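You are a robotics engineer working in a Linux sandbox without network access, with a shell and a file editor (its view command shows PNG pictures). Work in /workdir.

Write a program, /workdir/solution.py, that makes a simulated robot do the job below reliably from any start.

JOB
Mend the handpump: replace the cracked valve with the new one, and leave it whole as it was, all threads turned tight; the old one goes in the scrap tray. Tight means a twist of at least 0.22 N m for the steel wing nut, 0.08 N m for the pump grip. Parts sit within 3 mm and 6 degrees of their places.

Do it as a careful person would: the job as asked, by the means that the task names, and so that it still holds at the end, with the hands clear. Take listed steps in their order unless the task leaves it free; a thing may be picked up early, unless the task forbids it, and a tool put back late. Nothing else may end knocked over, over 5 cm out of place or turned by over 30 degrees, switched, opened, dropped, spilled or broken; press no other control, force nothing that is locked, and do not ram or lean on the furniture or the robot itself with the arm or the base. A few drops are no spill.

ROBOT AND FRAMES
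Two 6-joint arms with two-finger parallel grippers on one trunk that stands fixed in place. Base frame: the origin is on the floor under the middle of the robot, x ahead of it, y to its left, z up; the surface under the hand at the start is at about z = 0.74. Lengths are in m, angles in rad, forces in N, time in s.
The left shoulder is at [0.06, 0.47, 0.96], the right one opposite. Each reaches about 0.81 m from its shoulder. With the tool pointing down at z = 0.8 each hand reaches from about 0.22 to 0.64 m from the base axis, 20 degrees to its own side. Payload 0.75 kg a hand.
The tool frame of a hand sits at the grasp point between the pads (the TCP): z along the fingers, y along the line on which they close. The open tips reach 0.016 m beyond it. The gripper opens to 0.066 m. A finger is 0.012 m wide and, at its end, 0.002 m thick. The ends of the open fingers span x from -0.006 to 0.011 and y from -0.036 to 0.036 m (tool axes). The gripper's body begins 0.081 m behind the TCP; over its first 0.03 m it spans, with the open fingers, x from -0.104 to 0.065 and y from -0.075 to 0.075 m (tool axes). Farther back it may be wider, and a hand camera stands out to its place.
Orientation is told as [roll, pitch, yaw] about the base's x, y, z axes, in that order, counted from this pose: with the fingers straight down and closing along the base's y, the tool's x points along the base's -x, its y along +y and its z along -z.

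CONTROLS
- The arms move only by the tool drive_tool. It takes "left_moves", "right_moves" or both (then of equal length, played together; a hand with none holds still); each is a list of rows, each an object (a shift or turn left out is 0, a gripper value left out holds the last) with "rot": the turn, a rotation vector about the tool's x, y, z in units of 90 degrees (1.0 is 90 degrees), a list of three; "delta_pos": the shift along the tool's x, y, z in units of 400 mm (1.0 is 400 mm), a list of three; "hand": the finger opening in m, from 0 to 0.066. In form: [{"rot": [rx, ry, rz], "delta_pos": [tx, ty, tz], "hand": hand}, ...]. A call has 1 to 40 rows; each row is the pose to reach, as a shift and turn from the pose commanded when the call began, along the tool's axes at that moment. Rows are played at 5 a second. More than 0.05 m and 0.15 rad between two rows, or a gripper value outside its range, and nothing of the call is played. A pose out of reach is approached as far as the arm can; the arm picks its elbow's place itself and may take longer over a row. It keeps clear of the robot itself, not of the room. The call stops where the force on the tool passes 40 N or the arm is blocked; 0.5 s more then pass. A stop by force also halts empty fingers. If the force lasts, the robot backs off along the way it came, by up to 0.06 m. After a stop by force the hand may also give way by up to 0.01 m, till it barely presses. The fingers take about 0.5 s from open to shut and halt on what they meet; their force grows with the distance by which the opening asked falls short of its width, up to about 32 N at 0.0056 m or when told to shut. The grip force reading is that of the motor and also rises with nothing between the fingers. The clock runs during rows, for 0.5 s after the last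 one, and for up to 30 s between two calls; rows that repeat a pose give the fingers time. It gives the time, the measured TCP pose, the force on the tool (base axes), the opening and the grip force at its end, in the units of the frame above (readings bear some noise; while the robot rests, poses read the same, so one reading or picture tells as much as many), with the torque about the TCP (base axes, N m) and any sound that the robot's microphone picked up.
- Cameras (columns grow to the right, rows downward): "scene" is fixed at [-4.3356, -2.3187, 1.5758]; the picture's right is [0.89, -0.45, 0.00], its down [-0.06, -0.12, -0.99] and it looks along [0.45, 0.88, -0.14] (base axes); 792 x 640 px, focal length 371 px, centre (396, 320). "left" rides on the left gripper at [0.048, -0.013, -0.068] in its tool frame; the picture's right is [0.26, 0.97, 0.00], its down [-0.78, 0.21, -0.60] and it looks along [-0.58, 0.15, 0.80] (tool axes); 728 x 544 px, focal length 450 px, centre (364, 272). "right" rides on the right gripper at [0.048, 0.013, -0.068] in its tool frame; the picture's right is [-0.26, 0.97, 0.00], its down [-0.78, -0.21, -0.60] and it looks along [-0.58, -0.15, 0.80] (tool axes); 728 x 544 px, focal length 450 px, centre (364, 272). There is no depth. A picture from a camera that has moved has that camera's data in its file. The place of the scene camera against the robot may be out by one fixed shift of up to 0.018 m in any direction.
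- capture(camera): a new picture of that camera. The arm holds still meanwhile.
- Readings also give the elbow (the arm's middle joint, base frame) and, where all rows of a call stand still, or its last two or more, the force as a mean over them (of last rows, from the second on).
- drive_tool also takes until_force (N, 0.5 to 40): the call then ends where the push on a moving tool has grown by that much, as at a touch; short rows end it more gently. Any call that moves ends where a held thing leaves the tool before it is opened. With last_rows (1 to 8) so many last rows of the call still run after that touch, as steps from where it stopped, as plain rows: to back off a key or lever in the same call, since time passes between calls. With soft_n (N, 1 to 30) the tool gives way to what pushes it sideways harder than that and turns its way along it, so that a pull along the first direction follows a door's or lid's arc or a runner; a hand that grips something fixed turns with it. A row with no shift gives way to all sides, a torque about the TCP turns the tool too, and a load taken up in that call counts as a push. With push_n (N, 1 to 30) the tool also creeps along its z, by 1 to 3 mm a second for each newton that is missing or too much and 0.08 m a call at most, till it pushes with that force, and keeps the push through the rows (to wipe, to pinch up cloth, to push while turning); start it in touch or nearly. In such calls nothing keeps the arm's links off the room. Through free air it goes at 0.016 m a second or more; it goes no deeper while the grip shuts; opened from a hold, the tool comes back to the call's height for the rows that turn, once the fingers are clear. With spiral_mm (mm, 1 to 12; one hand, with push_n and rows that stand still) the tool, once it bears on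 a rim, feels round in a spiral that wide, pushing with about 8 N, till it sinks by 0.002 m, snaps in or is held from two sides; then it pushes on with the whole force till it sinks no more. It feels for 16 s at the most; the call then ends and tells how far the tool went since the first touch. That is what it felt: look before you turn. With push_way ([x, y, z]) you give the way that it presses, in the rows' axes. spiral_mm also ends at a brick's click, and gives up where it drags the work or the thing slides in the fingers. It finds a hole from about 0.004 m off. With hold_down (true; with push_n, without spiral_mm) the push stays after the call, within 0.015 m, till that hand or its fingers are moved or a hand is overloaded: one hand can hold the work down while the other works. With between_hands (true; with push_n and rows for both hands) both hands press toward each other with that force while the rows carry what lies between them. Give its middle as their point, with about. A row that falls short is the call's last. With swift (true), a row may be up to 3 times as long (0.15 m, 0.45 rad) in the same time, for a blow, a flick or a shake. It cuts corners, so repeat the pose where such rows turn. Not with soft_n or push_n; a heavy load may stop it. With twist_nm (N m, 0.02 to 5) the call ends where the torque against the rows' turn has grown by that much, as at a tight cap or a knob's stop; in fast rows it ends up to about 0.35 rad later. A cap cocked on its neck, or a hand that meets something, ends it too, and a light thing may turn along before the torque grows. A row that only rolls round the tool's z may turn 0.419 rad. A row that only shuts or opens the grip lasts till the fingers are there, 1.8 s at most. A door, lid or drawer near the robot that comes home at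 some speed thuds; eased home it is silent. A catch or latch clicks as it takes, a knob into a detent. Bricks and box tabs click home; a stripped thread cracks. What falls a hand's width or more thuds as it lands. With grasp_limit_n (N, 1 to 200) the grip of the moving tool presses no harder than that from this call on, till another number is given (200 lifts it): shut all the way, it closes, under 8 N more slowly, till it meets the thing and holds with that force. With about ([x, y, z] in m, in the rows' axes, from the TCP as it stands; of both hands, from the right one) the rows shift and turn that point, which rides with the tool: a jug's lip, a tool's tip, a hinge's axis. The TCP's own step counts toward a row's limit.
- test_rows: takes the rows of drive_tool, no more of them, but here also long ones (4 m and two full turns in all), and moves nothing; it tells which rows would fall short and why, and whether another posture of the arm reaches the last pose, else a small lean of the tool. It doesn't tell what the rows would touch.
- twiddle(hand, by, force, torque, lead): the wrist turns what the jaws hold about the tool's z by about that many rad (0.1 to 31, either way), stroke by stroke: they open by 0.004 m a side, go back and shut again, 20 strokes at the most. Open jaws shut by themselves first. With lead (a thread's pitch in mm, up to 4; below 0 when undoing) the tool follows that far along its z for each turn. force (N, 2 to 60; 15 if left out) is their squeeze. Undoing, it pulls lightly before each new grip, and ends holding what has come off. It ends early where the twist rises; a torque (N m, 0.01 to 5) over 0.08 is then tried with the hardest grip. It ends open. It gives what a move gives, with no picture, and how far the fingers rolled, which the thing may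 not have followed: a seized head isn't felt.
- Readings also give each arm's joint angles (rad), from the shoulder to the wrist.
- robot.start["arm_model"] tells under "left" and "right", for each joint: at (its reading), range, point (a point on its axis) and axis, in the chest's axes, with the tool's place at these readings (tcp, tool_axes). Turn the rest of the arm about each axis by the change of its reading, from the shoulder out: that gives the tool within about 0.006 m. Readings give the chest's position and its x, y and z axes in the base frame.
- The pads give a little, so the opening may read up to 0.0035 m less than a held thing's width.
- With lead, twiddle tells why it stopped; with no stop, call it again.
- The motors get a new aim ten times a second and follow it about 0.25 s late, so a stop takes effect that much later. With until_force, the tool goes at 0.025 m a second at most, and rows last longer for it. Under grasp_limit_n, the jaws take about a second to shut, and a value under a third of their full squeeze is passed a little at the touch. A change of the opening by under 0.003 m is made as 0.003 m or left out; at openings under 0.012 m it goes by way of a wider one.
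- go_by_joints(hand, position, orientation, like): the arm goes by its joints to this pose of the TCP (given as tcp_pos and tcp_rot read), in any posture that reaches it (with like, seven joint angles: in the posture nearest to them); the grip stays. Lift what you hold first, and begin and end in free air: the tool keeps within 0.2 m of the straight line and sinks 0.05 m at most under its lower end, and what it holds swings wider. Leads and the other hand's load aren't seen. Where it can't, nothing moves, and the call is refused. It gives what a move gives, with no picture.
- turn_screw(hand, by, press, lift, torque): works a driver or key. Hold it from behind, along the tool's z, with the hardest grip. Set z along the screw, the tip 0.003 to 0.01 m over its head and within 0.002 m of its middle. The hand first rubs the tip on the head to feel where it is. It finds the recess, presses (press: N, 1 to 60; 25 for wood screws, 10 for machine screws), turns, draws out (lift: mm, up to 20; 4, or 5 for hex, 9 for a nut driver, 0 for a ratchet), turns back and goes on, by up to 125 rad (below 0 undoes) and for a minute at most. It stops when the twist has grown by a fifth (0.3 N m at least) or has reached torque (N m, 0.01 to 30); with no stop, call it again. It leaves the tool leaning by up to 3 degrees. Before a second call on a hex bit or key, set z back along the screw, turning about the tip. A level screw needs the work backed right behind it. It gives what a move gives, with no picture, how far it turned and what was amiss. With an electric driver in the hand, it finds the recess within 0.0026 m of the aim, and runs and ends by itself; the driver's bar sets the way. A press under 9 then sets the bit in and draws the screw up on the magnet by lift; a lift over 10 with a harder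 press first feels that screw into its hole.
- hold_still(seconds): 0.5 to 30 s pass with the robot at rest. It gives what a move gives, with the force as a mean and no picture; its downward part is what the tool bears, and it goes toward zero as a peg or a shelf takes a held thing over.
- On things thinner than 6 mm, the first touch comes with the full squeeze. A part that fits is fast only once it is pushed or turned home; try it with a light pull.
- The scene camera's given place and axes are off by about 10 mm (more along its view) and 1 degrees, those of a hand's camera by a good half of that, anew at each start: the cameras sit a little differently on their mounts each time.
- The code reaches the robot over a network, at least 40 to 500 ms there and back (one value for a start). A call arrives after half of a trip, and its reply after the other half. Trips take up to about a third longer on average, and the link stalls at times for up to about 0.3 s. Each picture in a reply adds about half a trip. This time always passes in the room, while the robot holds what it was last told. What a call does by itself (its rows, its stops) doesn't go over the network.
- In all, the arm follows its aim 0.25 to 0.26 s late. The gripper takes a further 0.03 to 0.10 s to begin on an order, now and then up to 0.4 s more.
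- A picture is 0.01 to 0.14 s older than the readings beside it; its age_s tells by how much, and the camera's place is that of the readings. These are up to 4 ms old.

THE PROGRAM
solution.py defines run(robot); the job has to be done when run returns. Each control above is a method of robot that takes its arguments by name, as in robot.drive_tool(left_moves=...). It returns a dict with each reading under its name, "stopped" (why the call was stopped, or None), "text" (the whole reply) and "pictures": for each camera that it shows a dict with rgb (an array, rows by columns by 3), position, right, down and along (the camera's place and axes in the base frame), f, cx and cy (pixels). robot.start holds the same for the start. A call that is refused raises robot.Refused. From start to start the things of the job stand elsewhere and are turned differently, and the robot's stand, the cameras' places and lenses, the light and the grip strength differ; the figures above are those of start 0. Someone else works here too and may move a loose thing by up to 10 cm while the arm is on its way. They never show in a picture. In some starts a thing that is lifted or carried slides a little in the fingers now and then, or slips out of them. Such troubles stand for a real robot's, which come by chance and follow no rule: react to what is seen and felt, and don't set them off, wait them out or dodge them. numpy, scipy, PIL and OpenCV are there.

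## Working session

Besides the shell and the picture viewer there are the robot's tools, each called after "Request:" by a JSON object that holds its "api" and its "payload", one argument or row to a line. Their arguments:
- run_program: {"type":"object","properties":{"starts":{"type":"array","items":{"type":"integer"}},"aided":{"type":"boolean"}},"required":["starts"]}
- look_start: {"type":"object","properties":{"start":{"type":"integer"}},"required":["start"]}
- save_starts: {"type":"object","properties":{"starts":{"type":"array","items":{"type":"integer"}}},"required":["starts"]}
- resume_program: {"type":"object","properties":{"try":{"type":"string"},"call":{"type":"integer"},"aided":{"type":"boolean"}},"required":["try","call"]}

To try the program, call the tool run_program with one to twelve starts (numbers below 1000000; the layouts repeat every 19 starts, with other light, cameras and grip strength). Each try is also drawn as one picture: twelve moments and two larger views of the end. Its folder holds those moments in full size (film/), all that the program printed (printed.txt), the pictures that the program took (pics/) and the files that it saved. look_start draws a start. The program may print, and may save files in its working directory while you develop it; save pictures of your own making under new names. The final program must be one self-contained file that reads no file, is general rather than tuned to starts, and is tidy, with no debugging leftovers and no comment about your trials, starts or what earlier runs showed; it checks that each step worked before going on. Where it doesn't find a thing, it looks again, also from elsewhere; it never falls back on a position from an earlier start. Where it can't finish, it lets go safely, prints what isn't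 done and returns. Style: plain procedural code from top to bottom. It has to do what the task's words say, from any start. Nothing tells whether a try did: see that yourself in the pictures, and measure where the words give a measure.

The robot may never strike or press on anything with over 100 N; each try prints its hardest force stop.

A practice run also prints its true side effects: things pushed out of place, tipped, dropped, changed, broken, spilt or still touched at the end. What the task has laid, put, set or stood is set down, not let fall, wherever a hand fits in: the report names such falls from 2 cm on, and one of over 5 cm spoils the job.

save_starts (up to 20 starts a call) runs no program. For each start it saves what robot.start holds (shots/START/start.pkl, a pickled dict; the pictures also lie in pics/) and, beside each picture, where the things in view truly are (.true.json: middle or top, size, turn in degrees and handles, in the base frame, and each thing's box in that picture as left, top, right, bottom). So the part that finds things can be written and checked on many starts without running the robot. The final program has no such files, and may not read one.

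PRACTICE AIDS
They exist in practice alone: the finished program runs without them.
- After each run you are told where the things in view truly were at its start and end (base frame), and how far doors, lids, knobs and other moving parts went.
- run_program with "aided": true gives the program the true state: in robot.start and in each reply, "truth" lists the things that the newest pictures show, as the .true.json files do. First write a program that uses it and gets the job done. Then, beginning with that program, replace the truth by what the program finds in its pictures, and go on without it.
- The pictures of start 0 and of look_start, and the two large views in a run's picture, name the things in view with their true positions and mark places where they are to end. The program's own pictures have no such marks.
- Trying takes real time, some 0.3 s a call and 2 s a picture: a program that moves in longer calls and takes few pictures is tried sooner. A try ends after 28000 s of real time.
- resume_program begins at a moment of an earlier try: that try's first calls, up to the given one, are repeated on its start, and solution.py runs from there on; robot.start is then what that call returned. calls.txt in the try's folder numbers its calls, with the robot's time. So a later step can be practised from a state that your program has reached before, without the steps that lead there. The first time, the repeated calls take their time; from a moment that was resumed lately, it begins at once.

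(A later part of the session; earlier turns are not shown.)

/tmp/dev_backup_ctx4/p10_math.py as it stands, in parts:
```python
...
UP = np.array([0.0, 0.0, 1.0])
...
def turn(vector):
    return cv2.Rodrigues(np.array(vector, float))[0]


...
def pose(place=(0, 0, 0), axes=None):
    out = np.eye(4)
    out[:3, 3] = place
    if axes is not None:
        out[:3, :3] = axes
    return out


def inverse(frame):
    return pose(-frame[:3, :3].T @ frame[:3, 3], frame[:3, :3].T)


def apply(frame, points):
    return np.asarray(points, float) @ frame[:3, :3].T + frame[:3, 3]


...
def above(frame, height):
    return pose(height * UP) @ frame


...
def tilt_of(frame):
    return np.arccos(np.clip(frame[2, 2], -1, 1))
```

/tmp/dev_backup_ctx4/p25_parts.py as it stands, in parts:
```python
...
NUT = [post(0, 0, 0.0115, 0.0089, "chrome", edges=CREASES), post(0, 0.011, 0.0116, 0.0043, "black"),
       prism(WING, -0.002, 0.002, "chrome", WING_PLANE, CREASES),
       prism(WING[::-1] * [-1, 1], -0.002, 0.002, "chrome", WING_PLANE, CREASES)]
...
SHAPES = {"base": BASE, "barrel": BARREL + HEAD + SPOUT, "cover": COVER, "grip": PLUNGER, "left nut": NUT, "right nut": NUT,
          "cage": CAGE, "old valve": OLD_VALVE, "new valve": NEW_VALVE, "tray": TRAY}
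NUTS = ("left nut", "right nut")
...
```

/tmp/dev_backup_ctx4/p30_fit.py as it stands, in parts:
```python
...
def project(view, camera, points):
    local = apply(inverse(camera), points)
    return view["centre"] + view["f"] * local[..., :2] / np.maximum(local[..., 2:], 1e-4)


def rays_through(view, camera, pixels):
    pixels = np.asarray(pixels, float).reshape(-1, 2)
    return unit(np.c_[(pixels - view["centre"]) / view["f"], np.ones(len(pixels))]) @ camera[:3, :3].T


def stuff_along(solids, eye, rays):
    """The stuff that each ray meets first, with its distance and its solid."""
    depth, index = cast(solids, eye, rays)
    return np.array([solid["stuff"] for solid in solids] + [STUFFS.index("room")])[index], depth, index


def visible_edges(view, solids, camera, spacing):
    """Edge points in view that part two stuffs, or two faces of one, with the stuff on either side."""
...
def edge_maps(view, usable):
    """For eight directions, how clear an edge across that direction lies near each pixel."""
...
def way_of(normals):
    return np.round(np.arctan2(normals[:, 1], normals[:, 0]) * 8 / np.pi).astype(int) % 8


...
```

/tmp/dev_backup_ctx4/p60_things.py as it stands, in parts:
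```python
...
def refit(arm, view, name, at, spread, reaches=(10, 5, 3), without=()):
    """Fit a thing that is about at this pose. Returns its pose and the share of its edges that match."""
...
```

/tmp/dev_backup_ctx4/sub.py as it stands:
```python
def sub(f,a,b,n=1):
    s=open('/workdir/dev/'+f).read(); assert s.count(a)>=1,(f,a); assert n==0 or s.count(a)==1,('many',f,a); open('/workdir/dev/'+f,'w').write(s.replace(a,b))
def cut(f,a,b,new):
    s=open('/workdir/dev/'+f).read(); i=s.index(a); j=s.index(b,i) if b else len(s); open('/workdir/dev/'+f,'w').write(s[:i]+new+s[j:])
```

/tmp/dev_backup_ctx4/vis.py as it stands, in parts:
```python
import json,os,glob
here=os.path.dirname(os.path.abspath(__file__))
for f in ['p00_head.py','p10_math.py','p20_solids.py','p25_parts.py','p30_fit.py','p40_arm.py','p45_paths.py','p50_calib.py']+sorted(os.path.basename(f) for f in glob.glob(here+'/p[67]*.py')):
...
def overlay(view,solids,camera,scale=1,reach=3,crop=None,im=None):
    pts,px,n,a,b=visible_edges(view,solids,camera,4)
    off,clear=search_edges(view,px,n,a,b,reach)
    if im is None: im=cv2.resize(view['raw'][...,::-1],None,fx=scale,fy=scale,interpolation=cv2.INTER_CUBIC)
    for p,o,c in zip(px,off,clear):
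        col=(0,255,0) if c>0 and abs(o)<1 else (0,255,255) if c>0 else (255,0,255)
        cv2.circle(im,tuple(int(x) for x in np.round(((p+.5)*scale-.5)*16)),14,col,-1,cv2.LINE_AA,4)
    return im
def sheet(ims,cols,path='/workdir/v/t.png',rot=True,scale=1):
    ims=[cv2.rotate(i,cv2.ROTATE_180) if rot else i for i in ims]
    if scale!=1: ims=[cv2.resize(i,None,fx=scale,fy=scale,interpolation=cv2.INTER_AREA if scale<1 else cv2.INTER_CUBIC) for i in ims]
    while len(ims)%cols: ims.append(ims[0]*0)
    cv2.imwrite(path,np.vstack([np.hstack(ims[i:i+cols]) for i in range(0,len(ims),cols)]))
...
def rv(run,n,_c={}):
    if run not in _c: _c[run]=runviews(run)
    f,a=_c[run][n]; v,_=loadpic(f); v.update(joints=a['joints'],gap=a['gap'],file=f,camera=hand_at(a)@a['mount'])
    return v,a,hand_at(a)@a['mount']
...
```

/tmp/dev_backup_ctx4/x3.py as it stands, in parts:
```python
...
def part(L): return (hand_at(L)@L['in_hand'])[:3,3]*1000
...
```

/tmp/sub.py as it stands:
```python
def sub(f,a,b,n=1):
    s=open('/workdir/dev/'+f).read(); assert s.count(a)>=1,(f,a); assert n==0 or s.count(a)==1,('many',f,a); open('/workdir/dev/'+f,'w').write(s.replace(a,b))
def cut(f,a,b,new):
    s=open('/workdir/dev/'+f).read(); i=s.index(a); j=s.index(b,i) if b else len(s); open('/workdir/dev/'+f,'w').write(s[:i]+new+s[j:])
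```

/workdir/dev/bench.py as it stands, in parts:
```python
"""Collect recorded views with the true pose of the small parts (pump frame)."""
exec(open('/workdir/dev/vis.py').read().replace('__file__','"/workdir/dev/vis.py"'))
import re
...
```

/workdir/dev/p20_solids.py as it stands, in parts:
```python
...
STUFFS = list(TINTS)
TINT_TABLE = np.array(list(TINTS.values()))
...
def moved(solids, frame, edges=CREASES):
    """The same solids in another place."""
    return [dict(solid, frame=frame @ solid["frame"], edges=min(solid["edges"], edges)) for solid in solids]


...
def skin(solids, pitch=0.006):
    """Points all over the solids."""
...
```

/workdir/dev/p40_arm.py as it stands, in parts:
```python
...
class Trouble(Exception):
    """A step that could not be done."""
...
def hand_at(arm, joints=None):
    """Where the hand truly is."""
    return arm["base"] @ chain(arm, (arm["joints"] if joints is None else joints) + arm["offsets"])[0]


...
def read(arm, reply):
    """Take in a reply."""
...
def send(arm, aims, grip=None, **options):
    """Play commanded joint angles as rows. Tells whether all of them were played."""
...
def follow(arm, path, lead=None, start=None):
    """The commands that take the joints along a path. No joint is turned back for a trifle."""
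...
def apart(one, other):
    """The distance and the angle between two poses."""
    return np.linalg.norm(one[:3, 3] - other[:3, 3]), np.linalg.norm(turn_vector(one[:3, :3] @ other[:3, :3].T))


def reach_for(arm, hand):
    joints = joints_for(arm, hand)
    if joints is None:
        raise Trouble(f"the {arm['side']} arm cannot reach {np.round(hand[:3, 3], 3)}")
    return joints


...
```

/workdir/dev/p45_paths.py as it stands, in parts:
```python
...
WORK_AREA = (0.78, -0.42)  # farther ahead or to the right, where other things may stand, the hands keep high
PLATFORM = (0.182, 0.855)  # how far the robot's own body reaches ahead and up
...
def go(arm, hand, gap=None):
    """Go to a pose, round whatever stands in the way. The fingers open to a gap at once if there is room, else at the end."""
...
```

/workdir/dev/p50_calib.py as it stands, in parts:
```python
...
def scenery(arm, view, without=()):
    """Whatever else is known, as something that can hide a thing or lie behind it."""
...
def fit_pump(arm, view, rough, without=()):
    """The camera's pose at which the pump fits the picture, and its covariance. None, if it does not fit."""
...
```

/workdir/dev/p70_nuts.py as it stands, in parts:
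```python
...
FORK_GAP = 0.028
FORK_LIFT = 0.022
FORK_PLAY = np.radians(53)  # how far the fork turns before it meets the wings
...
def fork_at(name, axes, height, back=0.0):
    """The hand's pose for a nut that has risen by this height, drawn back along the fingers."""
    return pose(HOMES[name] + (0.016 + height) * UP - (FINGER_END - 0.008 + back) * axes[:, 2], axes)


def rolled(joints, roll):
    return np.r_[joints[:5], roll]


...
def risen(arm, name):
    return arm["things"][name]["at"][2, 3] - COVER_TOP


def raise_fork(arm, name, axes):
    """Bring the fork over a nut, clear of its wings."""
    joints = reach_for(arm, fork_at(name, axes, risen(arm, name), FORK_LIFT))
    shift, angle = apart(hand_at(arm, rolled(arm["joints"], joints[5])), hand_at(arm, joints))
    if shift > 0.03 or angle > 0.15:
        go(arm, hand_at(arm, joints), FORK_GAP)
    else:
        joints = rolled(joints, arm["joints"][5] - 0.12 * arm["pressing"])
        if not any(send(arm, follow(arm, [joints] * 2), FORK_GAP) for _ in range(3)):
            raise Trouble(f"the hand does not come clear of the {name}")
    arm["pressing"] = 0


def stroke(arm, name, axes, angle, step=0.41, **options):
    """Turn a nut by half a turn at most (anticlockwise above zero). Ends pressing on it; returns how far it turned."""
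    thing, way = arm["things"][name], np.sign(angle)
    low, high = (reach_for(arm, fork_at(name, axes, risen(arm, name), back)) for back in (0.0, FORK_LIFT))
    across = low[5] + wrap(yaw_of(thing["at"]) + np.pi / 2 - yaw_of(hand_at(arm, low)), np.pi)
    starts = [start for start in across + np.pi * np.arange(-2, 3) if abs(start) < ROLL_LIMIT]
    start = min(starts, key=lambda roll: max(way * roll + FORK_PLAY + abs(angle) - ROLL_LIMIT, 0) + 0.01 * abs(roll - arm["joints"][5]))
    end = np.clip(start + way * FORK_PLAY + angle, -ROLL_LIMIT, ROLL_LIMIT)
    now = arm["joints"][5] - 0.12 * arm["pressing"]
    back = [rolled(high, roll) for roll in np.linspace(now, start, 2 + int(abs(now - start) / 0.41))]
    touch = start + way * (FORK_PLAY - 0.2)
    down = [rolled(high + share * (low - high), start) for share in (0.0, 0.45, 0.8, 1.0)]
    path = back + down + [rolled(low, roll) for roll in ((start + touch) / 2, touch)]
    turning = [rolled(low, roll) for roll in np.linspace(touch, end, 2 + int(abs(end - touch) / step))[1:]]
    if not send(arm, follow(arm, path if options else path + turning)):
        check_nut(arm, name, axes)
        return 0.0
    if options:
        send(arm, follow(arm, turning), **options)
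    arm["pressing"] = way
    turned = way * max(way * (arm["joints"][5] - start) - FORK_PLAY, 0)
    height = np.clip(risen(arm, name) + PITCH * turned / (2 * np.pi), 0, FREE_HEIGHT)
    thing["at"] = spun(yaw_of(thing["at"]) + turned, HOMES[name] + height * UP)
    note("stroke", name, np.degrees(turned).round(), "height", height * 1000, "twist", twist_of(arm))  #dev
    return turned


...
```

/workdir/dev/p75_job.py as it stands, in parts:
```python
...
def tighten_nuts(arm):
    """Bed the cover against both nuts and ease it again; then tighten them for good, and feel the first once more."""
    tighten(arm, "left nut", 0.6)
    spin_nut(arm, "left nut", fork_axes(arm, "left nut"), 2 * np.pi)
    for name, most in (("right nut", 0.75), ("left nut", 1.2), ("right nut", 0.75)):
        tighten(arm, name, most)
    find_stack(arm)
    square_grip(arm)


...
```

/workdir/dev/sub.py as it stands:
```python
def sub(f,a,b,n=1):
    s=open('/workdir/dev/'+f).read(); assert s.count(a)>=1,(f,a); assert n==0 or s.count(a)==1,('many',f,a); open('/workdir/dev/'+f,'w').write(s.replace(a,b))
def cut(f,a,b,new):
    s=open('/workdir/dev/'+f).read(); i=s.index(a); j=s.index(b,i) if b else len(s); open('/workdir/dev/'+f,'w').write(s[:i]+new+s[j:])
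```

View /workdir/v/t.png

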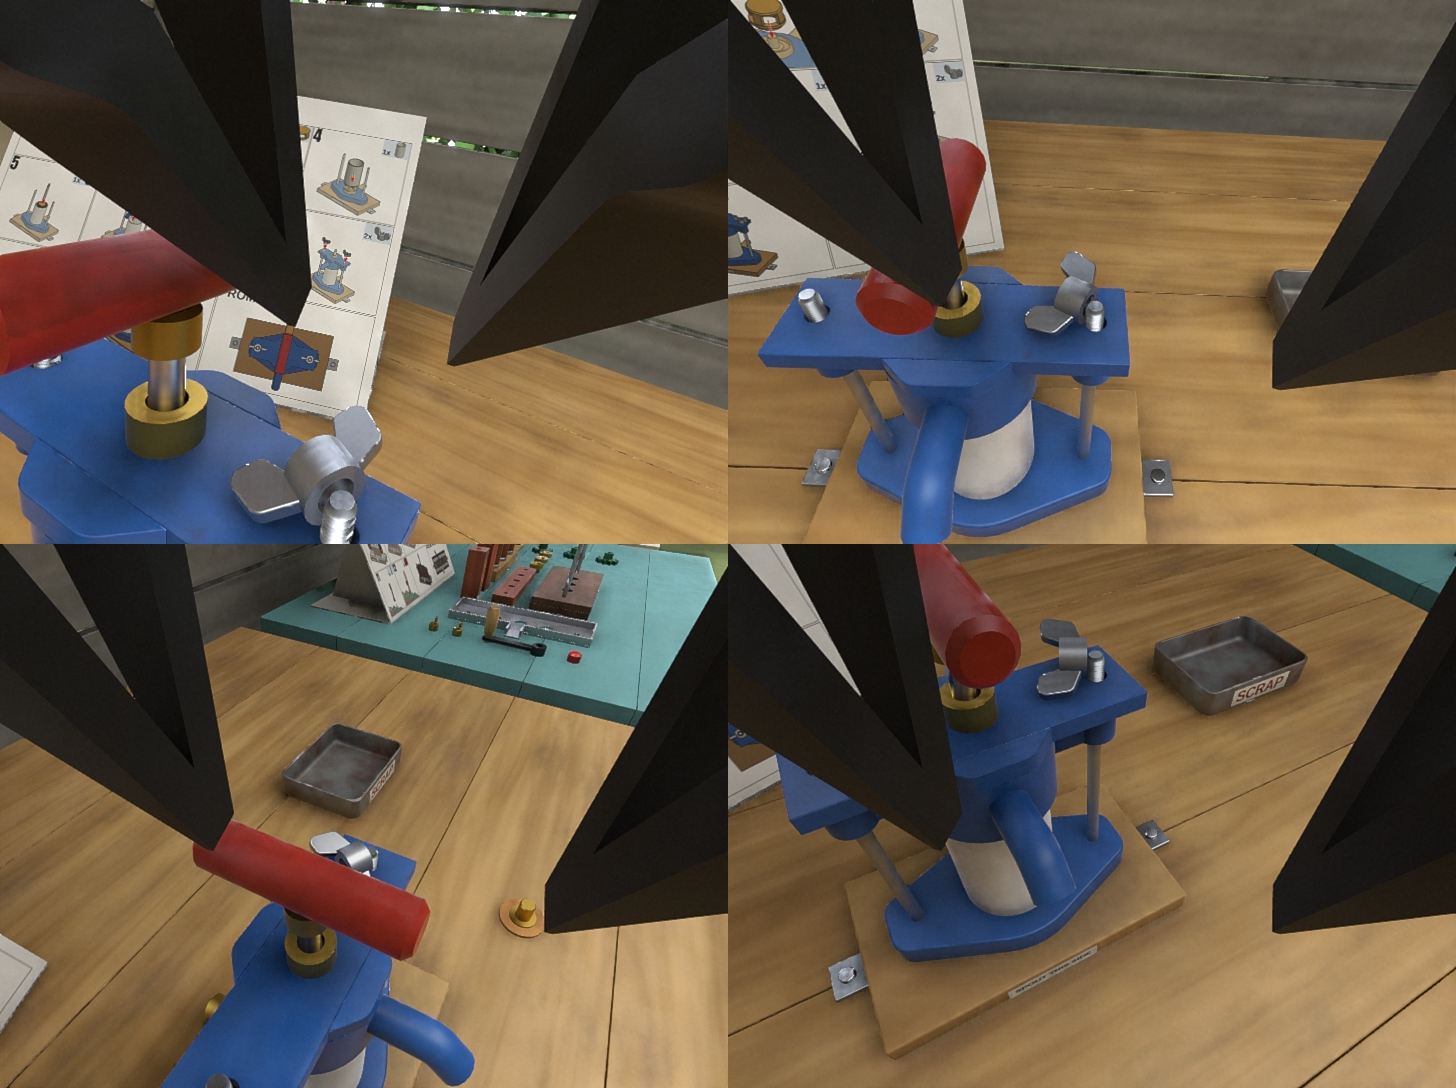

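```bash
cd /workdir/dev; cat > /tmp/ed.py <<'EOF'
import sys; sys.path.insert(0,'/workdir/dev')
from sub import *
cut('p70_nuts.py','def raise_fork(arm, name, axes):','def stroke(','''def easing_off(arm):
    """Joint angles that turn the fork back from the wings, so that it cannot drag the nut up with it."""
    way, arm["pressing"] = arm["pressing"], 0
    return [rolled(arm["joints"], arm["joints"][5] - way * share * FORK_PLAY) for share in (0.15, 0.5, 0.8) if way]


def raise_fork(arm, name, axes):
    """Bring the fork over a nut, clear of its wings."""
    joints = reach_for(arm, fork_at(name, axes, risen(arm, name), FORK_LIFT))
    shift, angle = apart(hand_at(arm, rolled(arm["joints"], joints[5])), hand_at(arm, joints))
    path = easing_off(arm)
    if not path and (shift > 0.03 or angle > 0.15):
        return go(arm, hand_at(arm, joints), FORK_GAP)
    path += [rolled(joints, (path or [arm["joints"]])[-1][5])] * 2
    if not (send(arm, follow(arm, path), FORK_GAP) or any(send(arm, follow(arm, path[-2:])) for _ in range(2))):
        raise Trouble(f"the hand does not come clear of the {name}")


''')
sub('p70_nuts.py','''    now = arm["joints"][5] - 0.12 * arm["pressing"]
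    back = [rolled(high, roll) for roll in np.linspace(now, start, 2 + int(abs(now - start) / 0.41))]
''','''    back = easing_off(arm)
    now = (back or [arm["joints"]])[-1][5]
    back += [rolled(high, roll) for roll in np.linspace(now, start, 2 + int(abs(now - start) / 0.41))]
''')
EOF
python /tmp/ed.py; grep -n "pressing" p*.py
```

```text
p40_arm.py:31:               things=things, sightings=[], barred=[], load=0.0, grip=OPEN, pressing=0, floor=ABOVE_ALL,
p70_nuts.py:47:    way, arm["pressing"] = arm["pressing"], 0
p70_nuts.py:64:    """Turn a nut by half a turn at most (anticlockwise above zero). Ends pressing on it; returns how far it turned."""
p70_nuts.py:83:    arm["pressing"] = way
p70_nuts.py:175:        if stroke(arm, name, axes, -1.7, 0.06, twist_nm=0.12) > -1.5 and arm["pressing"]:
```

```bash
cd /workdir/dev; cat > /tmp/ed.py <<'EOF'
import sys; sys.path.insert(0,'/workdir/dev')
from sub import *
sub('p70_nuts.py','''    if not path and (shift > 0.03 or angle > 0.15):
        return go(arm, hand_at(arm, joints), FORK_GAP)
''','''    if shift > 0.03 or angle > 0.15:
        send(arm, follow(arm, path))
        return go(arm, hand_at(arm, joints), FORK_GAP)
''')
EOF
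python /tmp/ed.py
cat > /workdir/dev/p62_strays.py <<'EOF'
# ---------------------------------------------------------------- parts that have fallen

def attitudes(name):
    """All the ways in which a part can face the camera, about 20 degrees apart."""
    steps = np.arange(110)
    heights, azimuths = 1 - (2 * steps + 1) / len(steps), 2.4 * steps
    rolls = np.radians(np.arange(0, 180, 22.5)) if name in NUTS else [0.0]
    return [turn(azimuth * UP) @ turn([0, np.arccos(height), 0]) @ turn(roll * UP)
            for height, azimuth in zip(heights, azimuths) for roll in rolls]


def stencils(view, thing, name):
    """For each attitude of a part 0.2 m before the camera: its pose, its edge points from the middle and their directions."""
    if "stencils" not in thing:
        thing["stencils"], middle = [], thing["skin"].mean(0)
        for axes in attitudes(name):
            at = pose(0.2 * UP - axes @ middle, axes)
            _, pixels, normals, _, _ = visible_edges(view, moved([dict(s, stuff=STUFFS.index("steel")) if STUFFS[s["stuff"]] == "chrome" else s for s in thing["solids"]], at), np.eye(4), 4.0)
            some = np.linspace(0, len(pixels) - 1, 60).astype(int)
            thing["stencils"].append((at, 0.2 * (pixels[some] - view["centre"]), way_of(normals[some])))
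    return thing["stencils"]


def stray_guesses(arm, view, name):
    """Poses, in any attitude and resting on anything that is known, at which the picture shows a part's edges."""
    thing, camera, cell, margin = arm["things"][name], view["camera"], 3, 60
    known = scenery(arm, view, [name])
    columns, rows = view["size"] // cell
    rays = rays_through(view, camera, (np.dstack(np.meshgrid(np.arange(columns), np.arange(rows))) + 0.5) * cell - 0.5)
    stuffs, depth, _ = stuff_along(known, camera[:3, 3], rays)
    free = np.isin(stuffs, [STUFFS.index(stuff) for stuff in ("wood", "board", "blue", "steel")]).reshape(rows, columns)
    depth = np.where(free, depth.reshape(rows, columns), 9.0).astype(np.float32)
    maps = np.array([cv2.resize(layer, (columns, rows), interpolation=cv2.INTER_AREA) for layer in edge_maps(view, 1.0)])
    maps = np.pad(maps, ((0, 0), (margin, margin), (margin, margin)))
    nearest, farthest = cv2.erode(depth, np.ones((15, 15))), depth
    found = []
    for distance in 0.11 * 1.13 ** np.arange(12):
        rests = free & (nearest - 0.03 < 1.07 * distance) & (np.minimum(farthest, nearest + 0.3) > 0.93 * distance)
        rests &= (np.abs(nearest - 0.012 - distance) < 0.012 + 0.08 * distance) | (np.abs(farthest - 0.012 - distance) < 0.012 + 0.08 * distance)
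        if rests.sum() < 20:
            continue
        (top, left), (bottom, right) = np.argwhere(rests).min(0), np.argwhere(rests).max(0) + 1
        for at, offsets, ways in stencils(view, thing, name):
            scores = sum(maps[way, top + y:bottom + y, left + x:right + x]
                         for (x, y), way in zip(np.round(offsets / distance / cell).astype(int) + margin, ways))
            scores = scores * rests[top:bottom, left:right]
            row, column = np.unravel_index(scores.argmax(), scores.shape)
            found.append((scores.max() / len(ways), at, distance, rays[(top + row) * columns + left + column]))
    guesses = []
    for score, at, distance, ray in sorted(found, key=lambda item: -item[0])[:300]:
        at = pose(camera[:3, 3], turn(np.cross(camera[:3, 2], ray)) @ camera[:3, :3]) @ above(at, distance - 0.2)
        if all(apart(at, other)[0] > 0.015 or apart(at, other)[1] > 0.6 for _, other in guesses):
            guesses.append((score, at))
    note("strays", [(round(float(s), 2), np.round(a[:3, 3], 3), round(np.degrees(tilt_of(a)))) for s, a in guesses[:10]])  #dev
    return [at for _, at in guesses[:10]]
EOF
cat > /tmp/t3.py <<'EOF'
exec(open('/workdir/dev/vis.py').read().replace('__file__','"/workdir/dev/vis.py"'))
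import time
def note(*a): print(*a)
ims=[]
for n in (33,34,36,37):
    v,a,c=rv('044_start102',n); name='right nut'; T=a['things']; T[name]['at']=None
    cam=fit_pump(a,v,False)[0]
    if cam is not None: v['camera']=cam
    t=time.time(); G=stray_guesses(a,v,name); print('time',time.time()-t)
    R=[refit(a,v,name,g,[0.2]*3+[0.006]*3,(8,5,3)) for g in G]
    at,s=max(R,key=lambda r:r[1]); print(n,s,at[:3,3],np.degrees(tilt_of(at)))
    ims.append(overlay(v,moved(NUT,at)+scenery(a,v,[name]),v['camera']))
sheet(ims,2)
EOF
python /tmp/t3.py
```

```text
sight 0.79 194 off [-0.1897  0.1504 -1.1165] 0.37
strays [(0.61, array([0.21 , 0.081, 0.015]), 132), (0.59, array([0.201, 0.094, 0.002]), 82), (0.58, array([ 0.2  ,  0.056, -0.007]), 131), (0.58, array([0.174, 0.018, 0.008]), 59), (0.58, array([0.173, 0.048, 0.036]), 128), (0.57, array([0.21 , 0.075, 0.013]), 113), (0.57, array([ 0.217,  0.042, -0.007]), 135), (0.57, array([-0.021, -0.025,  0.185]), 17), (0.57, array([ 0.217,  0.041, -0.009]), 135), (0.57, array([0.176, 0.061, 0.044]), 132)]
time 20.396002292633057
refit right nut 0.13 6 0.03 [211.3416  79.0136  15.5563] yaw -155.3 moved [ 1.7415 -1.523   0.8181] [-1.5443  1.7317  1.3444]
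refit right nut 0.24 7 0.07 [203.145   93.6468   5.7647] yaw -138.3 moved [ 2.6218 -0.2189  3.5714] [ 5.8106  3.5063 -2.2835]
refit right nut 0.0 0 0.0 [199.631   56.4467  -7.3827] yaw -17.7 moved [0. 0. 0.] [0. 0. 0.]
refit right nut 0.12 4 0.04 [175.3896  19.3887   9.9476] yaw -61.1 moved [1.1545 1.8511 2.0702] [ 0.2498 -0.8007 -0.0819]
refit right nut 0.06 3 0.18 [174.9269  48.3338  38.1853] yaw 2.0 moved [1.466  0.6656 2.131 ] [ 2.3291  1.6216 -2.0221]
refit right nut 0.22 10 0.03 [212.961   75.0853  15.6968] yaw 37.2 moved [2.6283 0.5058 2.7276] [ -9.213  -10.7531  10.82  ]
refit right nut 0.0 0 0.0 [217.2897  41.784   -6.8516] yaw 31.0 moved [0. 0. 0.] [0. 0. 0.]
refit right nut 0.31 41 0.13 [-18.0137 -19.2885 180.2651] yaw -45.1 moved [ 3.1508  6.0203 -5.0177] [1.4868 1.1788 1.077 ]
refit right nut 0.0 0 0.0 [216.98    40.9965  -8.9753] yaw 169.1 moved [0. 0. 0.] [0. 0. 0.]
refit right nut 0.37 20 0.03 [178.2486  57.9876  46.4358] yaw 153.7 moved [ 2.4434 -2.9425  2.687 ] [10.4542 -7.0948 -6.1556]
33 0.0 [0.2113 0.079  0.0156] 132.59451442977587
sight 0.87 536 off [0.0017 0.6415 0.2222] 0.23
strays [(0.61, array([ 0.007, -0.055,  0.163]), 71), (0.61, array([-0.003, -0.118,  0.015]), 97), (0.6, array([0.023, 0.099, 0.01 ]), 118), (0.6, array([ 0.003, -0.099,  0.015]), 82), (0.6, array([0.011, 0.111, 0.009]), 128), (0.6, array([ 0.15 , -0.21 ,  0.041]), 97), (0.6, array([ 0.129, -0.216,  0.036]), 104), (0.59, array([-0.001,  0.106, -0.001]), 65), (0.59, array([ 0.146, -0.207,  0.039]), 115), (0.59, array([ 0.021,  0.105, -0.   ]), 60)]
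time 22.328821897506714
refit right nut 0.63 40 0.01 [  7.0048 -54.5738 162.5888] yaw 169.9 moved [ 0.1136  0.1276 -0.4649] [-2.9277  5.3373 -2.0727]
refit right nut 0.56 16 0.0 [  -4.3294 -117.6835   15.3171] yaw -7.0 moved [-1.4393  0.6525 -0.084 ] [-2.5599 -6.0827 -0.6783]
refit right nut 0.0 0 0.22 [22.8335 99.2534  9.647 ] yaw 104.1 moved [0. 0. 0.] [0. 0. 0.]
refit right nut 0.31 17 0.04 [   3.7219 -100.8574   12.6541] yaw -169.9 moved [ 0.7782 -2.1408 -2.3433] [-7.8938  1.5794 -9.2374]
refit right nut 0.27 4 0.0 [ 12.5723 107.1902   8.0344] yaw -125.3 moved [ 1.7168 -3.6089 -1.0258] [ 1.1507  0.4314 -0.9352]
refit right nut 0.14 7 0.17 [ 148.6401 -211.8811   40.2563] yaw 159.9 moved [-1.4082 -1.6626 -0.3773] [ 1.0508 -0.4453 -1.1508]
refit right nut 0.09 5 0.19 [ 128.5841 -215.7537   34.6464] yaw -109.7 moved [-0.4356  0.5112 -0.9191] [-2.5777  0.1547  0.8066]
refit right nut 0.31 6 0.05 [ -0.4854 105.8234  -0.3129] yaw -77.5 moved [ 0.0746 -0.2514  0.486 ] [0.1532 2.6082 0.8647]
refit right nut 0.14 10 0.22 [ 143.5153 -209.0268   38.654 ] yaw 89.2 moved [-2.6797 -2.1982 -0.8455] [ 1.5042 -3.9422 -1.6923]
refit right nut 0.19 2 0.0 [ 20.5148 101.8632  -2.3064] yaw 66.0 moved [-0.6397 -3.1347 -1.9233] [ 0.1633 -0.2084  0.2757]
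34 0.0 [ 0.007  -0.0546  0.1626] 75.75748448590579
sight 0.85 280 off [0.6751 0.2962 0.3541] 0.24
strays [(0.62, array([ 0.062, -0.203,  0.075]), 120), (0.62, array([-0.046,  0.005,  0.131]), 74), (0.61, array([ 0.088, -0.182,  0.066]), 132), (0.6, array([ 0.094, -0.186,  0.06 ]), 55), (0.6, array([ 0.108, -0.188,  0.081]), 138), (0.59, array([ 0.058, -0.207,  0.063]), 70), (0.58, array([ 0.101, -0.178,  0.069]), 132), (0.57, array([0.195, 0.039, 0.022]), 121), (0.57, array([ 0.006, -0.065,  0.156]), 122), (0.57, array([ 0.009, -0.066,  0.158]), 138)]
time 20.172143936157227
refit right nut 0.09 4 0.14 [  59.7789 -202.798    73.9665] yaw -178.3 moved [-2.5012 -0.2758 -0.7781] [ 0.6522 -2.0552 -2.4995]
refit right nut 0.0 0 0.0 [-43.2448   6.4555 130.3415] yaw 107.1 moved [ 2.835   1.0548 -0.3446] [5.3907 0.4488 1.1953]
refit right nut 0.0 0 0.16 [  87.6473 -181.7984   66.4694] yaw -91.0 moved [0. 0. 0.] [0. 0. 0.]
refit right nut 0.25 10 0.11 [  92.8057 -185.0473   58.4259] yaw 123.7 moved [-1.2896  1.2784 -1.8147] [ 1.8026 -3.1794 -3.4976]
refit right nut 0.18 9 0.09 [ 107.515  -184.7384   77.2189] yaw 82.9 moved [-0.1629  3.1316 -3.3227] [0.3628 2.6712 3.2748]
refit right nut 0.39 14 0.08 [  59.2941 -207.0135   63.6312] yaw 108.4 moved [0.9238 0.0003 0.2748] [ 0.1861 -1.2099 -0.5241]
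refit right nut 0.07 5 0.17 [ 101.1538 -177.6583   68.7758] yaw 65.7 moved [ 0.5313  0.7342 -0.5165] [-0.1688 -2.1188 -3.3187]
refit right nut 0.0 0 0.22 [195.4624  38.9366  21.6784] yaw -167.1 moved [0. 0. 0.] [0. 0. 0.]
refit right nut 0.6 12 0.02 [  5.017  -65.3466 155.7552] yaw -109.9 moved [-0.9801  0.0752 -0.4447] [ 2.0397  5.565  10.4469]
refit right nut 0.0 0 0.0 [  8.6174 -65.9025 158.2564] yaw -61.6 moved [0. 0. 0.] [0. 0. 0.]
36 0.0 [ 0.0598 -0.2028  0.074 ] 120.6115057072661
sight 0.87 562 off [-0.0399 -0.1723  0.0117] 0.08
strays [(0.64, array([-0.005, -0.052,  0.175]), 85), (0.64, array([-0.01 , -0.098,  0.019]), 78), (0.64, array([ 0.055, -0.234,  0.047]), 113), (0.63, array([-0.023, -0.044,  0.186]), 85), (0.63, array([ 0.067, -0.241,  0.039]), 51), (0.63, array([ 0.055, -0.238,  0.05 ]), 142), (0.62, array([-0.003,  0.092, -0.003]), 67), (0.62, array([-0.005, -0.052,  0.175]), 85), (0.62, array([ 0.008, -0.116, -0.016]), 78), (0.62, array([ 0.067, -0.245,  0.037]), 51)]
time 25.180254697799683
refit right nut 0.96 70 0.02 [ -2.375  -53.882  173.7203] yaw 159.6 moved [ 2.1683 -1.412  -1.1028] [-3.3574 -0.1734  0.1211]
refit right nut 0.28 10 0.02 [ -7.1909 -94.905   18.1176] yaw -179.2 moved [ 3.0085  2.8869 -0.4026] [-3.183  -2.7167 -2.494 ]
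refit right nut 0.37 16 0.08 [  58.241  -235.2416   51.62  ] yaw -165.9 moved [ 3.2182 -1.5129  4.6457] [ 3.823  -0.0302 -3.1397]
refit right nut 0.57 42 0.02 [-21.9465 -45.2777 187.3018] yaw 143.5 moved [ 0.8648 -1.5387  0.8602] [-2.6183  6.8225 -2.0664]
refit right nut 0.46 31 0.09 [  69.0855 -240.3293   40.49  ] yaw -148.6 moved [2.342  0.7719 1.4959] [-3.648   0.6354  3.1668]
refit right nut 0.36 15 0.1 [  54.3315 -236.0607   48.0591] yaw 2.7 moved [-0.4345  1.7315 -1.9512] [ 3.3138 -5.3726 -6.9693]
refit right nut 0.3 3 0.21 [-3.9558 92.3943 -3.1856] yaw -19.0 moved [-0.7734  0.8776 -0.4836] [ 0.4464 -1.419  -0.1749]
refit right nut 0.63 37 0.02 [ -5.7831 -52.2636 175.6741] yaw -27.3 moved [-0.6994 -0.0429  0.4755] [-6.1206 -1.0336  0.2076]
refit right nut 0.0 0 0.0 [   8.4291 -115.6645  -15.8153] yaw -178.5 moved [0. 0. 0.] [0. 0. 0.]
refit right nut 0.36 31 0.09 [  68.7835 -246.7068   40.7552] yaw -168.6 moved [ 2.1469 -1.4776  4.025 ] [  0.4097 -11.1854  -3.2   ]
37 0.9590163934426229 [-0.0024 -0.0539  0.1737] 88.17435176645881
```

```bash
cd /workdir/dev; cat > /workdir/dev/p62_strays.py <<'EOF'
# ---------------------------------------------------------------- parts that have fallen

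def stencils(view, name):
    """A part in all attitudes, 0.2 m before the camera: its poses, and points of each with the layer they should lie on.

    The points are in pixels from the middle, as at a distance of 1 m. Layers 0 to 7 hold edges, layer 8 the part's colour.
    """
    solids = [dict(solid, stuff=STUFFS.index("steel")) for solid in SHAPES[name]] if name in NUTS else SHAPES[name]
    points, poses, offsets, layers = skin(solids, 0.003), [], [], []
    for step in range(110):
        for roll in np.radians(np.arange(0, 180, 22.5)) if name in NUTS else [0.0]:
            axes = turn(2.4 * step * UP) @ turn([0, np.arccos(1 - (step + 0.5) / 55), 0]) @ turn(roll * UP)
            poses.append(pose(0.2 * UP - axes @ points.mean(0), axes))
            _, pixels, normals, _, _ = visible_edges(view, moved(solids, poses[-1]), np.eye(4), 4.0)
            edge, inside = np.linspace(0, len(pixels) - 1, 60).astype(int), np.linspace(0, len(points) - 1, 20).astype(int)
            offsets.append(np.vstack([pixels[edge], project(view, np.eye(4), apply(poses[-1], points[inside]))]))
            layers.append(np.r_[way_of(normals[edge]), [8] * 20])
    return poses, 0.2 * (np.array(offsets) - view["centre"]), np.array(layers)


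def stray_guesses(arm, view, name):
    """Poses, in any attitude and resting on anything that is known, at which the picture shows a part."""
    thing, camera, cell = arm["things"][name], view["camera"], 3
    shape, size = tuple(view["size"][::-1] // cell), tuple(int(n) for n in view["size"])
    pixels = (np.dstack(np.indices(shape)[::-1]).reshape(-1, 2) + 0.5) * cell - 0.5
    rays = rays_through(view, camera, pixels)
    stuffs, depth, index = stuff_along(scenery(arm, view, [name]), camera[:3, 3], rays)
    x, y, _ = apply(inverse(arm["base"]), camera[:3, 3] + np.minimum(depth, 9)[:, None] * rays).T
    free = np.isin(stuffs, [STUFFS.index(stuff) for stuff in ("wood", "board", "blue")])
    free = (free & (x > PLATFORM[0]) & (x < WORK_AREA[0] - 0.06) & (y > WORK_AREA[1])).reshape(shape)
    plain = cv2.morphologyEx(index.reshape(shape).astype(np.float32), cv2.MORPH_GRADIENT, np.ones((3, 3))) == 0
    usable = cv2.resize((free & plain).astype(np.uint8), size, interpolation=cv2.INTER_NEAREST)
    tints = TINT_TABLE[[solid["stuff"] for solid in thing["solids"]], 0]
    colour = np.clip(1.5 - np.abs(view["tint"][..., :1] - tints).min(2) / 0.1, -1, 1) * np.maximum(usable, 0.5)
    maps = np.vstack([edge_maps(view, usable), colour[None]])
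    promise = cv2.blur(maps[:8].max(0) * (cv2.dilate(colour, np.ones((5, 5))) > 0) * usable, (41, 41))
    depths = [layer.ravel() for layer in (depth, cv2.erode(np.where(free, depth.reshape(shape), 9.0), np.ones((11, 11))))]
    if "stencils" not in thing:
        thing["stencils"] = stencils(view, name)
    poses, offsets, layers = thing["stencils"]
    maps, found = np.pad(maps, ((0, 0), (300, 300), (300, 300))), []
    for spot_ in np.argsort(-promise[pixels[:, 1].astype(int), pixels[:, 0].astype(int)])[:2500]:
        for distance in {round(layer[spot_] - 0.011, 2) for layer in depths}:
            if 0.08 < distance < 0.5:
                columns, rows = np.moveaxis(pixels[spot_] + 301 + offsets / distance, 2, 0).astype(int)
                scores = maps[layers, rows, columns].mean(1)
                found.append((scores.max(), above(poses[scores.argmax()], distance - 0.2), rays[spot_]))
    guesses = []
    for score, at, ray in sorted(found, key=lambda item: -item[0])[:400]:
        at = pose(camera[:3, 3], turn(np.cross(camera[:3, 2], ray)) @ camera[:3, :3]) @ at
        if all(apart(at, other)[0] > 0.015 or apart(at, other)[1] > 0.6 for _, other in guesses):
            guesses.append((score, at))
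    note("strays", [(round(float(s), 2), np.round(a[:3, 3], 3), round(np.degrees(tilt_of(a)))) for s, a in guesses[:10]])  #dev
    return [at for _, at in guesses[:10]]
EOF
python /tmp/t3.py 2>&1 | cut -c1-330
```

```text
sight 0.79 194 off [-0.1897  0.1504 -1.1165] 0.37
strays [(0.6, array([0.187, 0.027, 0.015]), 114), (0.59, array([0.188, 0.025, 0.016]), 115), (0.59, array([0.189, 0.033, 0.021]), 149), (0.58, array([0.184, 0.017, 0.006]), 74), (0.58, array([0.181, 0.01 , 0.01 ]), 101), (0.57, array([-0.006, -0.037,  0.164]), 59), (0.56, array([0.193, 0.045, 0.017]), 136), (0.56, array([ 0.009,
time 24.11335253715515
refit right nut 0.18 5 0.03 [184.0312  30.7184  13.0515] yaw 176.2 moved [-3.4455  3.5573 -2.011 ] [-1.9018 -0.417   1.9714]
refit right nut 0.35 11 0.04 [185.9681  25.0581  14.1284] yaw 43.6 moved [-1.9021  0.1764 -1.582 ] [-0.2673 -7.3579  4.8615]
refit right nut 0.35 12 0.04 [187.5083  32.9279  17.6608] yaw 152.8 moved [-1.9258 -0.4719 -3.7382] [-0.616   4.7739  2.9616]
refit right nut 0.14 4 0.04 [181.9225  17.7825   4.3173] yaw -81.8 moved [-1.6454  0.4021 -1.502 ] [-0.9435  0.782   0.8078]
refit right nut 0.24 9 0.04 [179.0653  11.1853   8.7463] yaw -23.0 moved [-2.3198  1.4968 -1.7106] [-2.5302 -4.1087  1.1856]
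refit right nut 0.42 65 0.02 [ -7.3997 -39.5859 164.4538] yaw -88.7 moved [-0.9159 -2.1328  0.7742] [-1.8716 -3.0595  2.6222]
refit right nut 0.19 10 0.04 [193.1068  43.3828  16.0358] yaw 162.0 moved [ 0.0001 -1.8389 -1.0841] [ 0.9957  0.0697 -1.7425]
refit right nut 0.22 27 0.02 [ 11.3854 -44.3595 175.9195] yaw 150.8 moved [ 2.2513 -2.5556  0.554 ] [ 4.8015  6.0362 -5.9398]
refit right nut 0.25 9 0.04 [178.5054  20.5822   8.6802] yaw -60.0 moved [ 1.0596 -0.9242  0.1129] [ 3.6876  1.6031 -2.0492]
refit right nut 0.24 9 0.04 [185.2203  17.7095   6.2567] yaw -27.7 moved [ 0.3261 -1.1014  0.0754] [-1.9262  3.0748  4.2724]
33 0.41901408450704225 [-0.0074 -0.0396  0.1645] 55.101911859602346
sight 0.87 536 off [0.0017 0.6415 0.2222] 0.23
strays [(0.71, array([0.167, 0.212, 0.009]), 62), (0.68, array([0.159, 0.199, 0.02 ]), 126), (0.68, array([0.154, 0.2  , 0.018]), 124), (0.67, array([0.156, 0.223, 0.009]), 62), (0.63, array([0.154, 0.208, 0.024]), 138), (0.62, array([0.182, 0.153, 0.011]), 126), (0.59, array([ 0.183, -0.065,  0.02 ]), 90), (0.59, array([0.179, 
time 17.64237952232361
refit right nut 0.27 13 0.17 [162.632  210.9988   4.5374] yaw 179.6 moved [-4.2173 -0.5791 -4.6868] [ 3.8805  6.5889 -5.0254]
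refit right nut 0.11 5 0.03 [161.2109 199.0877  22.8369] yaw 48.9 moved [2.4472 0.4371 2.5788] [ 0.8336  3.4201 -0.2283]
refit right nut 0.12 3 0.04 [154.2934 199.4506  18.1051] yaw 10.0 moved [ 0.5057 -0.6883 -0.1226] [-3.4329  0.391   2.7682]
refit right nut 0.19 14 0.19 [156.0119 221.234    7.3023] yaw 179.8 moved [-0.0894 -1.5315 -1.5755] [ 4.0045  6.1038 -4.9426]
refit right nut 0.13 4 0.03 [155.838  207.79    25.5014] yaw -158.0 moved [ 2.1888 -0.3375  1.7703] [0.0608 0.9263 0.1987]
refit right nut 0.04 1 0.03 [182.949  153.3779  11.4431] yaw 3.7 moved [0.4742 0.0374 0.5404] [-0.2137  0.3539  0.1669]
refit right nut 0.38 10 0.03 [182.4594 -64.3348  19.7668] yaw -24.1 moved [-0.0698  1.0332 -0.1858] [-0.8193 -6.3239 -0.807 ]
refit right nut 0.09 3 0.03 [177.0796 156.9649   9.8415] yaw -72.1 moved [-2.344   0.3123 -2.6498] [ 0.6682 -1.2834 -1.2348]
refit right nut 0.47 12 0.03 [194.4805 -44.5715   2.7766] yaw -72.8 moved [1.0478 0.6604 1.3469] [-0.3052  2.1882 -2.2496]
refit right nut 0.12 3 0.03 [197.0607 -68.0553   6.5166] yaw -18.8 moved [ 2.1295 -2.428   2.2552] [ 0.6642 -0.2529  0.5557]
34 0.0 [0.1626 0.211  0.0045] 62.176212524497295
sight 0.85 280 off [0.6751 0.2962 0.3541] 0.24
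strays [(0.55, array([ 0.106, -0.191,  0.018]), 138), (0.55, array([ 0.087, -0.199,  0.014]), 124), (0.53, array([ 0.11 , -0.19 ,  0.008]), 85), (0.52, array([ 0.093, -0.199,  0.012]), 117), (0.51, array([ 0.093, -0.2  ,  0.005]), 57), (0.5, array([ 0.095, -0.19 ,  0.016]), 164), (0.5, array([ 0.112, -0.182,  0.005]), 52), (0.5,
time 17.39191722869873
refit right nut 0.58 12 0.01 [ 104.0015 -190.6154   15.5954] yaw 86.6 moved [-2.3761  0.2222 -2.3038] [ 5.5424  0.4072 -1.826 ]
refit right nut 0.61 17 0.01 [  90.33  -198.236   14.678] yaw -25.7 moved [3.1202 0.6955 0.6802] [-1.2279  5.4549  4.9094]
refit right nut 0.4 5 0.01 [ 108.2164 -188.4094    5.644 ] yaw 69.8 moved [-2.2075  1.6193 -2.2857] [-0.1699 -0.6754  0.7889]
refit right nut 0.6 12 0.04 [  95.8484 -197.9803   12.8468] yaw 49.4 moved [2.9565 1.1878 0.3995] [ 0.6489 -2.1015  4.7024]
refit right nut 0.34 16 0.04 [  93.7962 -199.9242    4.8714] yaw -69.9 moved [0.3169 0.0999 0.2627] [1.3275 0.6272 0.8331]
refit right nut 0.79 13 0.01 [  94.7754 -190.8563   16.8563] yaw 111.2 moved [ 0.1595 -1.0752  1.0431] [ 0.1584  0.8202 -0.2778]
refit right nut 0.49 17 0.01 [ 109.2627 -181.7337    3.8955] yaw 163.1 moved [-2.7764  0.0262 -0.9332] [ 0.4736 -2.4247  4.4203]
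refit right nut 0.44 12 0.01 [  89.6456 -186.8494   15.7734] yaw 97.5 moved [-3.3519 -1.9905  0.3401] [8.445  7.6178 2.5977]
refit right nut 0.39 12 0.01 [  86.3307 -179.2931    3.5304] yaw -141.1 moved [ 1.6984  2.7141 -1.493 ] [-3.6444  1.0984  0.0608]
refit right nut 0.48 9 0.01 [ 112.3885 -177.2797   11.3178] yaw 126.7 moved [-2.0017 -0.0967 -0.5236] [0.2508 2.6755 4.727 ]
36 0.0 [ 0.104  -0.1906  0.0156] 136.63115078325967
sight 0.87 562 off [-0.0399 -0.1723  0.0117] 0.08
strays [(0.66, array([0.182, 0.132, 0.004]), 125), (0.65, array([0.166, 0.128, 0.015]), 126), (0.64, array([0.169, 0.121, 0.015]), 124), (0.63, array([ 0.084, -0.306,  0.019]), 45), (0.63, array([0.179, 0.137, 0.005]), 65), (0.63, array([0.18 , 0.134, 0.002]), 124), (0.62, array([ 0.198,  0.126, -0.009]), 48), (0.61, array([0.18
time 16.428084135055542
refit right nut 0.11 2 0.17 [184.8553 131.0972   6.7061] yaw 168.5 moved [ 2.7596 -0.5662  3.146 ] [ 2.9494  1.5767 -2.3033]
refit right nut 0.08 2 0.17 [168.9689 127.4415  18.388 ] yaw 166.2 moved [ 3.2694 -0.645   3.7191] [ 4.0537  1.6571 -3.2761]
refit right nut 0.15 4 0.08 [172.7353 120.9031  19.3709] yaw 5.0 moved [ 3.6243 -0.1326  4.3625] [ 5.0736  3.3333 -3.6717]
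refit right nut 0.38 22 0.1 [  80.8538 -308.3508   20.1183] yaw 170.4 moved [-3.4701 -2.7494  0.7019] [ 0.1385  4.7172 -2.2738]
refit right nut 0.31 15 0.2 [182.2668 137.8749   9.7514] yaw 175.8 moved [3.5807 0.6168 4.457 ] [ 2.5146  1.3477 -3.2379]
refit right nut 0.0 0 0.23 [179.5339 134.0294   1.5141] yaw 36.6 moved [0. 0. 0.] [0. 0. 0.]
refit right nut 0.29 6 0.04 [200.9625 123.5097  -5.8234] yaw -5.6 moved [ 3.1408 -2.943   2.9642] [-3.6893 -0.0885  2.9551]
refit right nut 0.11 3 0.03 [184.5633 123.3402   6.3185] yaw -17.4 moved [3.254  0.3146 4.1185] [ 2.7446  0.7118 -2.1586]
refit right nut 0.33 31 0.09 [  82.7947 -267.1748   26.4745] yaw -175.1 moved [-1.8989  0.2448 -1.5792] [ 2.1887 -6.9959  0.4427]
refit right nut 0.11 7 0.22 [194.4305 149.3523  -2.9717] yaw -144.1 moved [3.7661 1.4183 5.1395] [-0.7926  0.359  -0.3394]
37 0.0 [0.1849 0.1311 0.0067] 126.8509864078453
```

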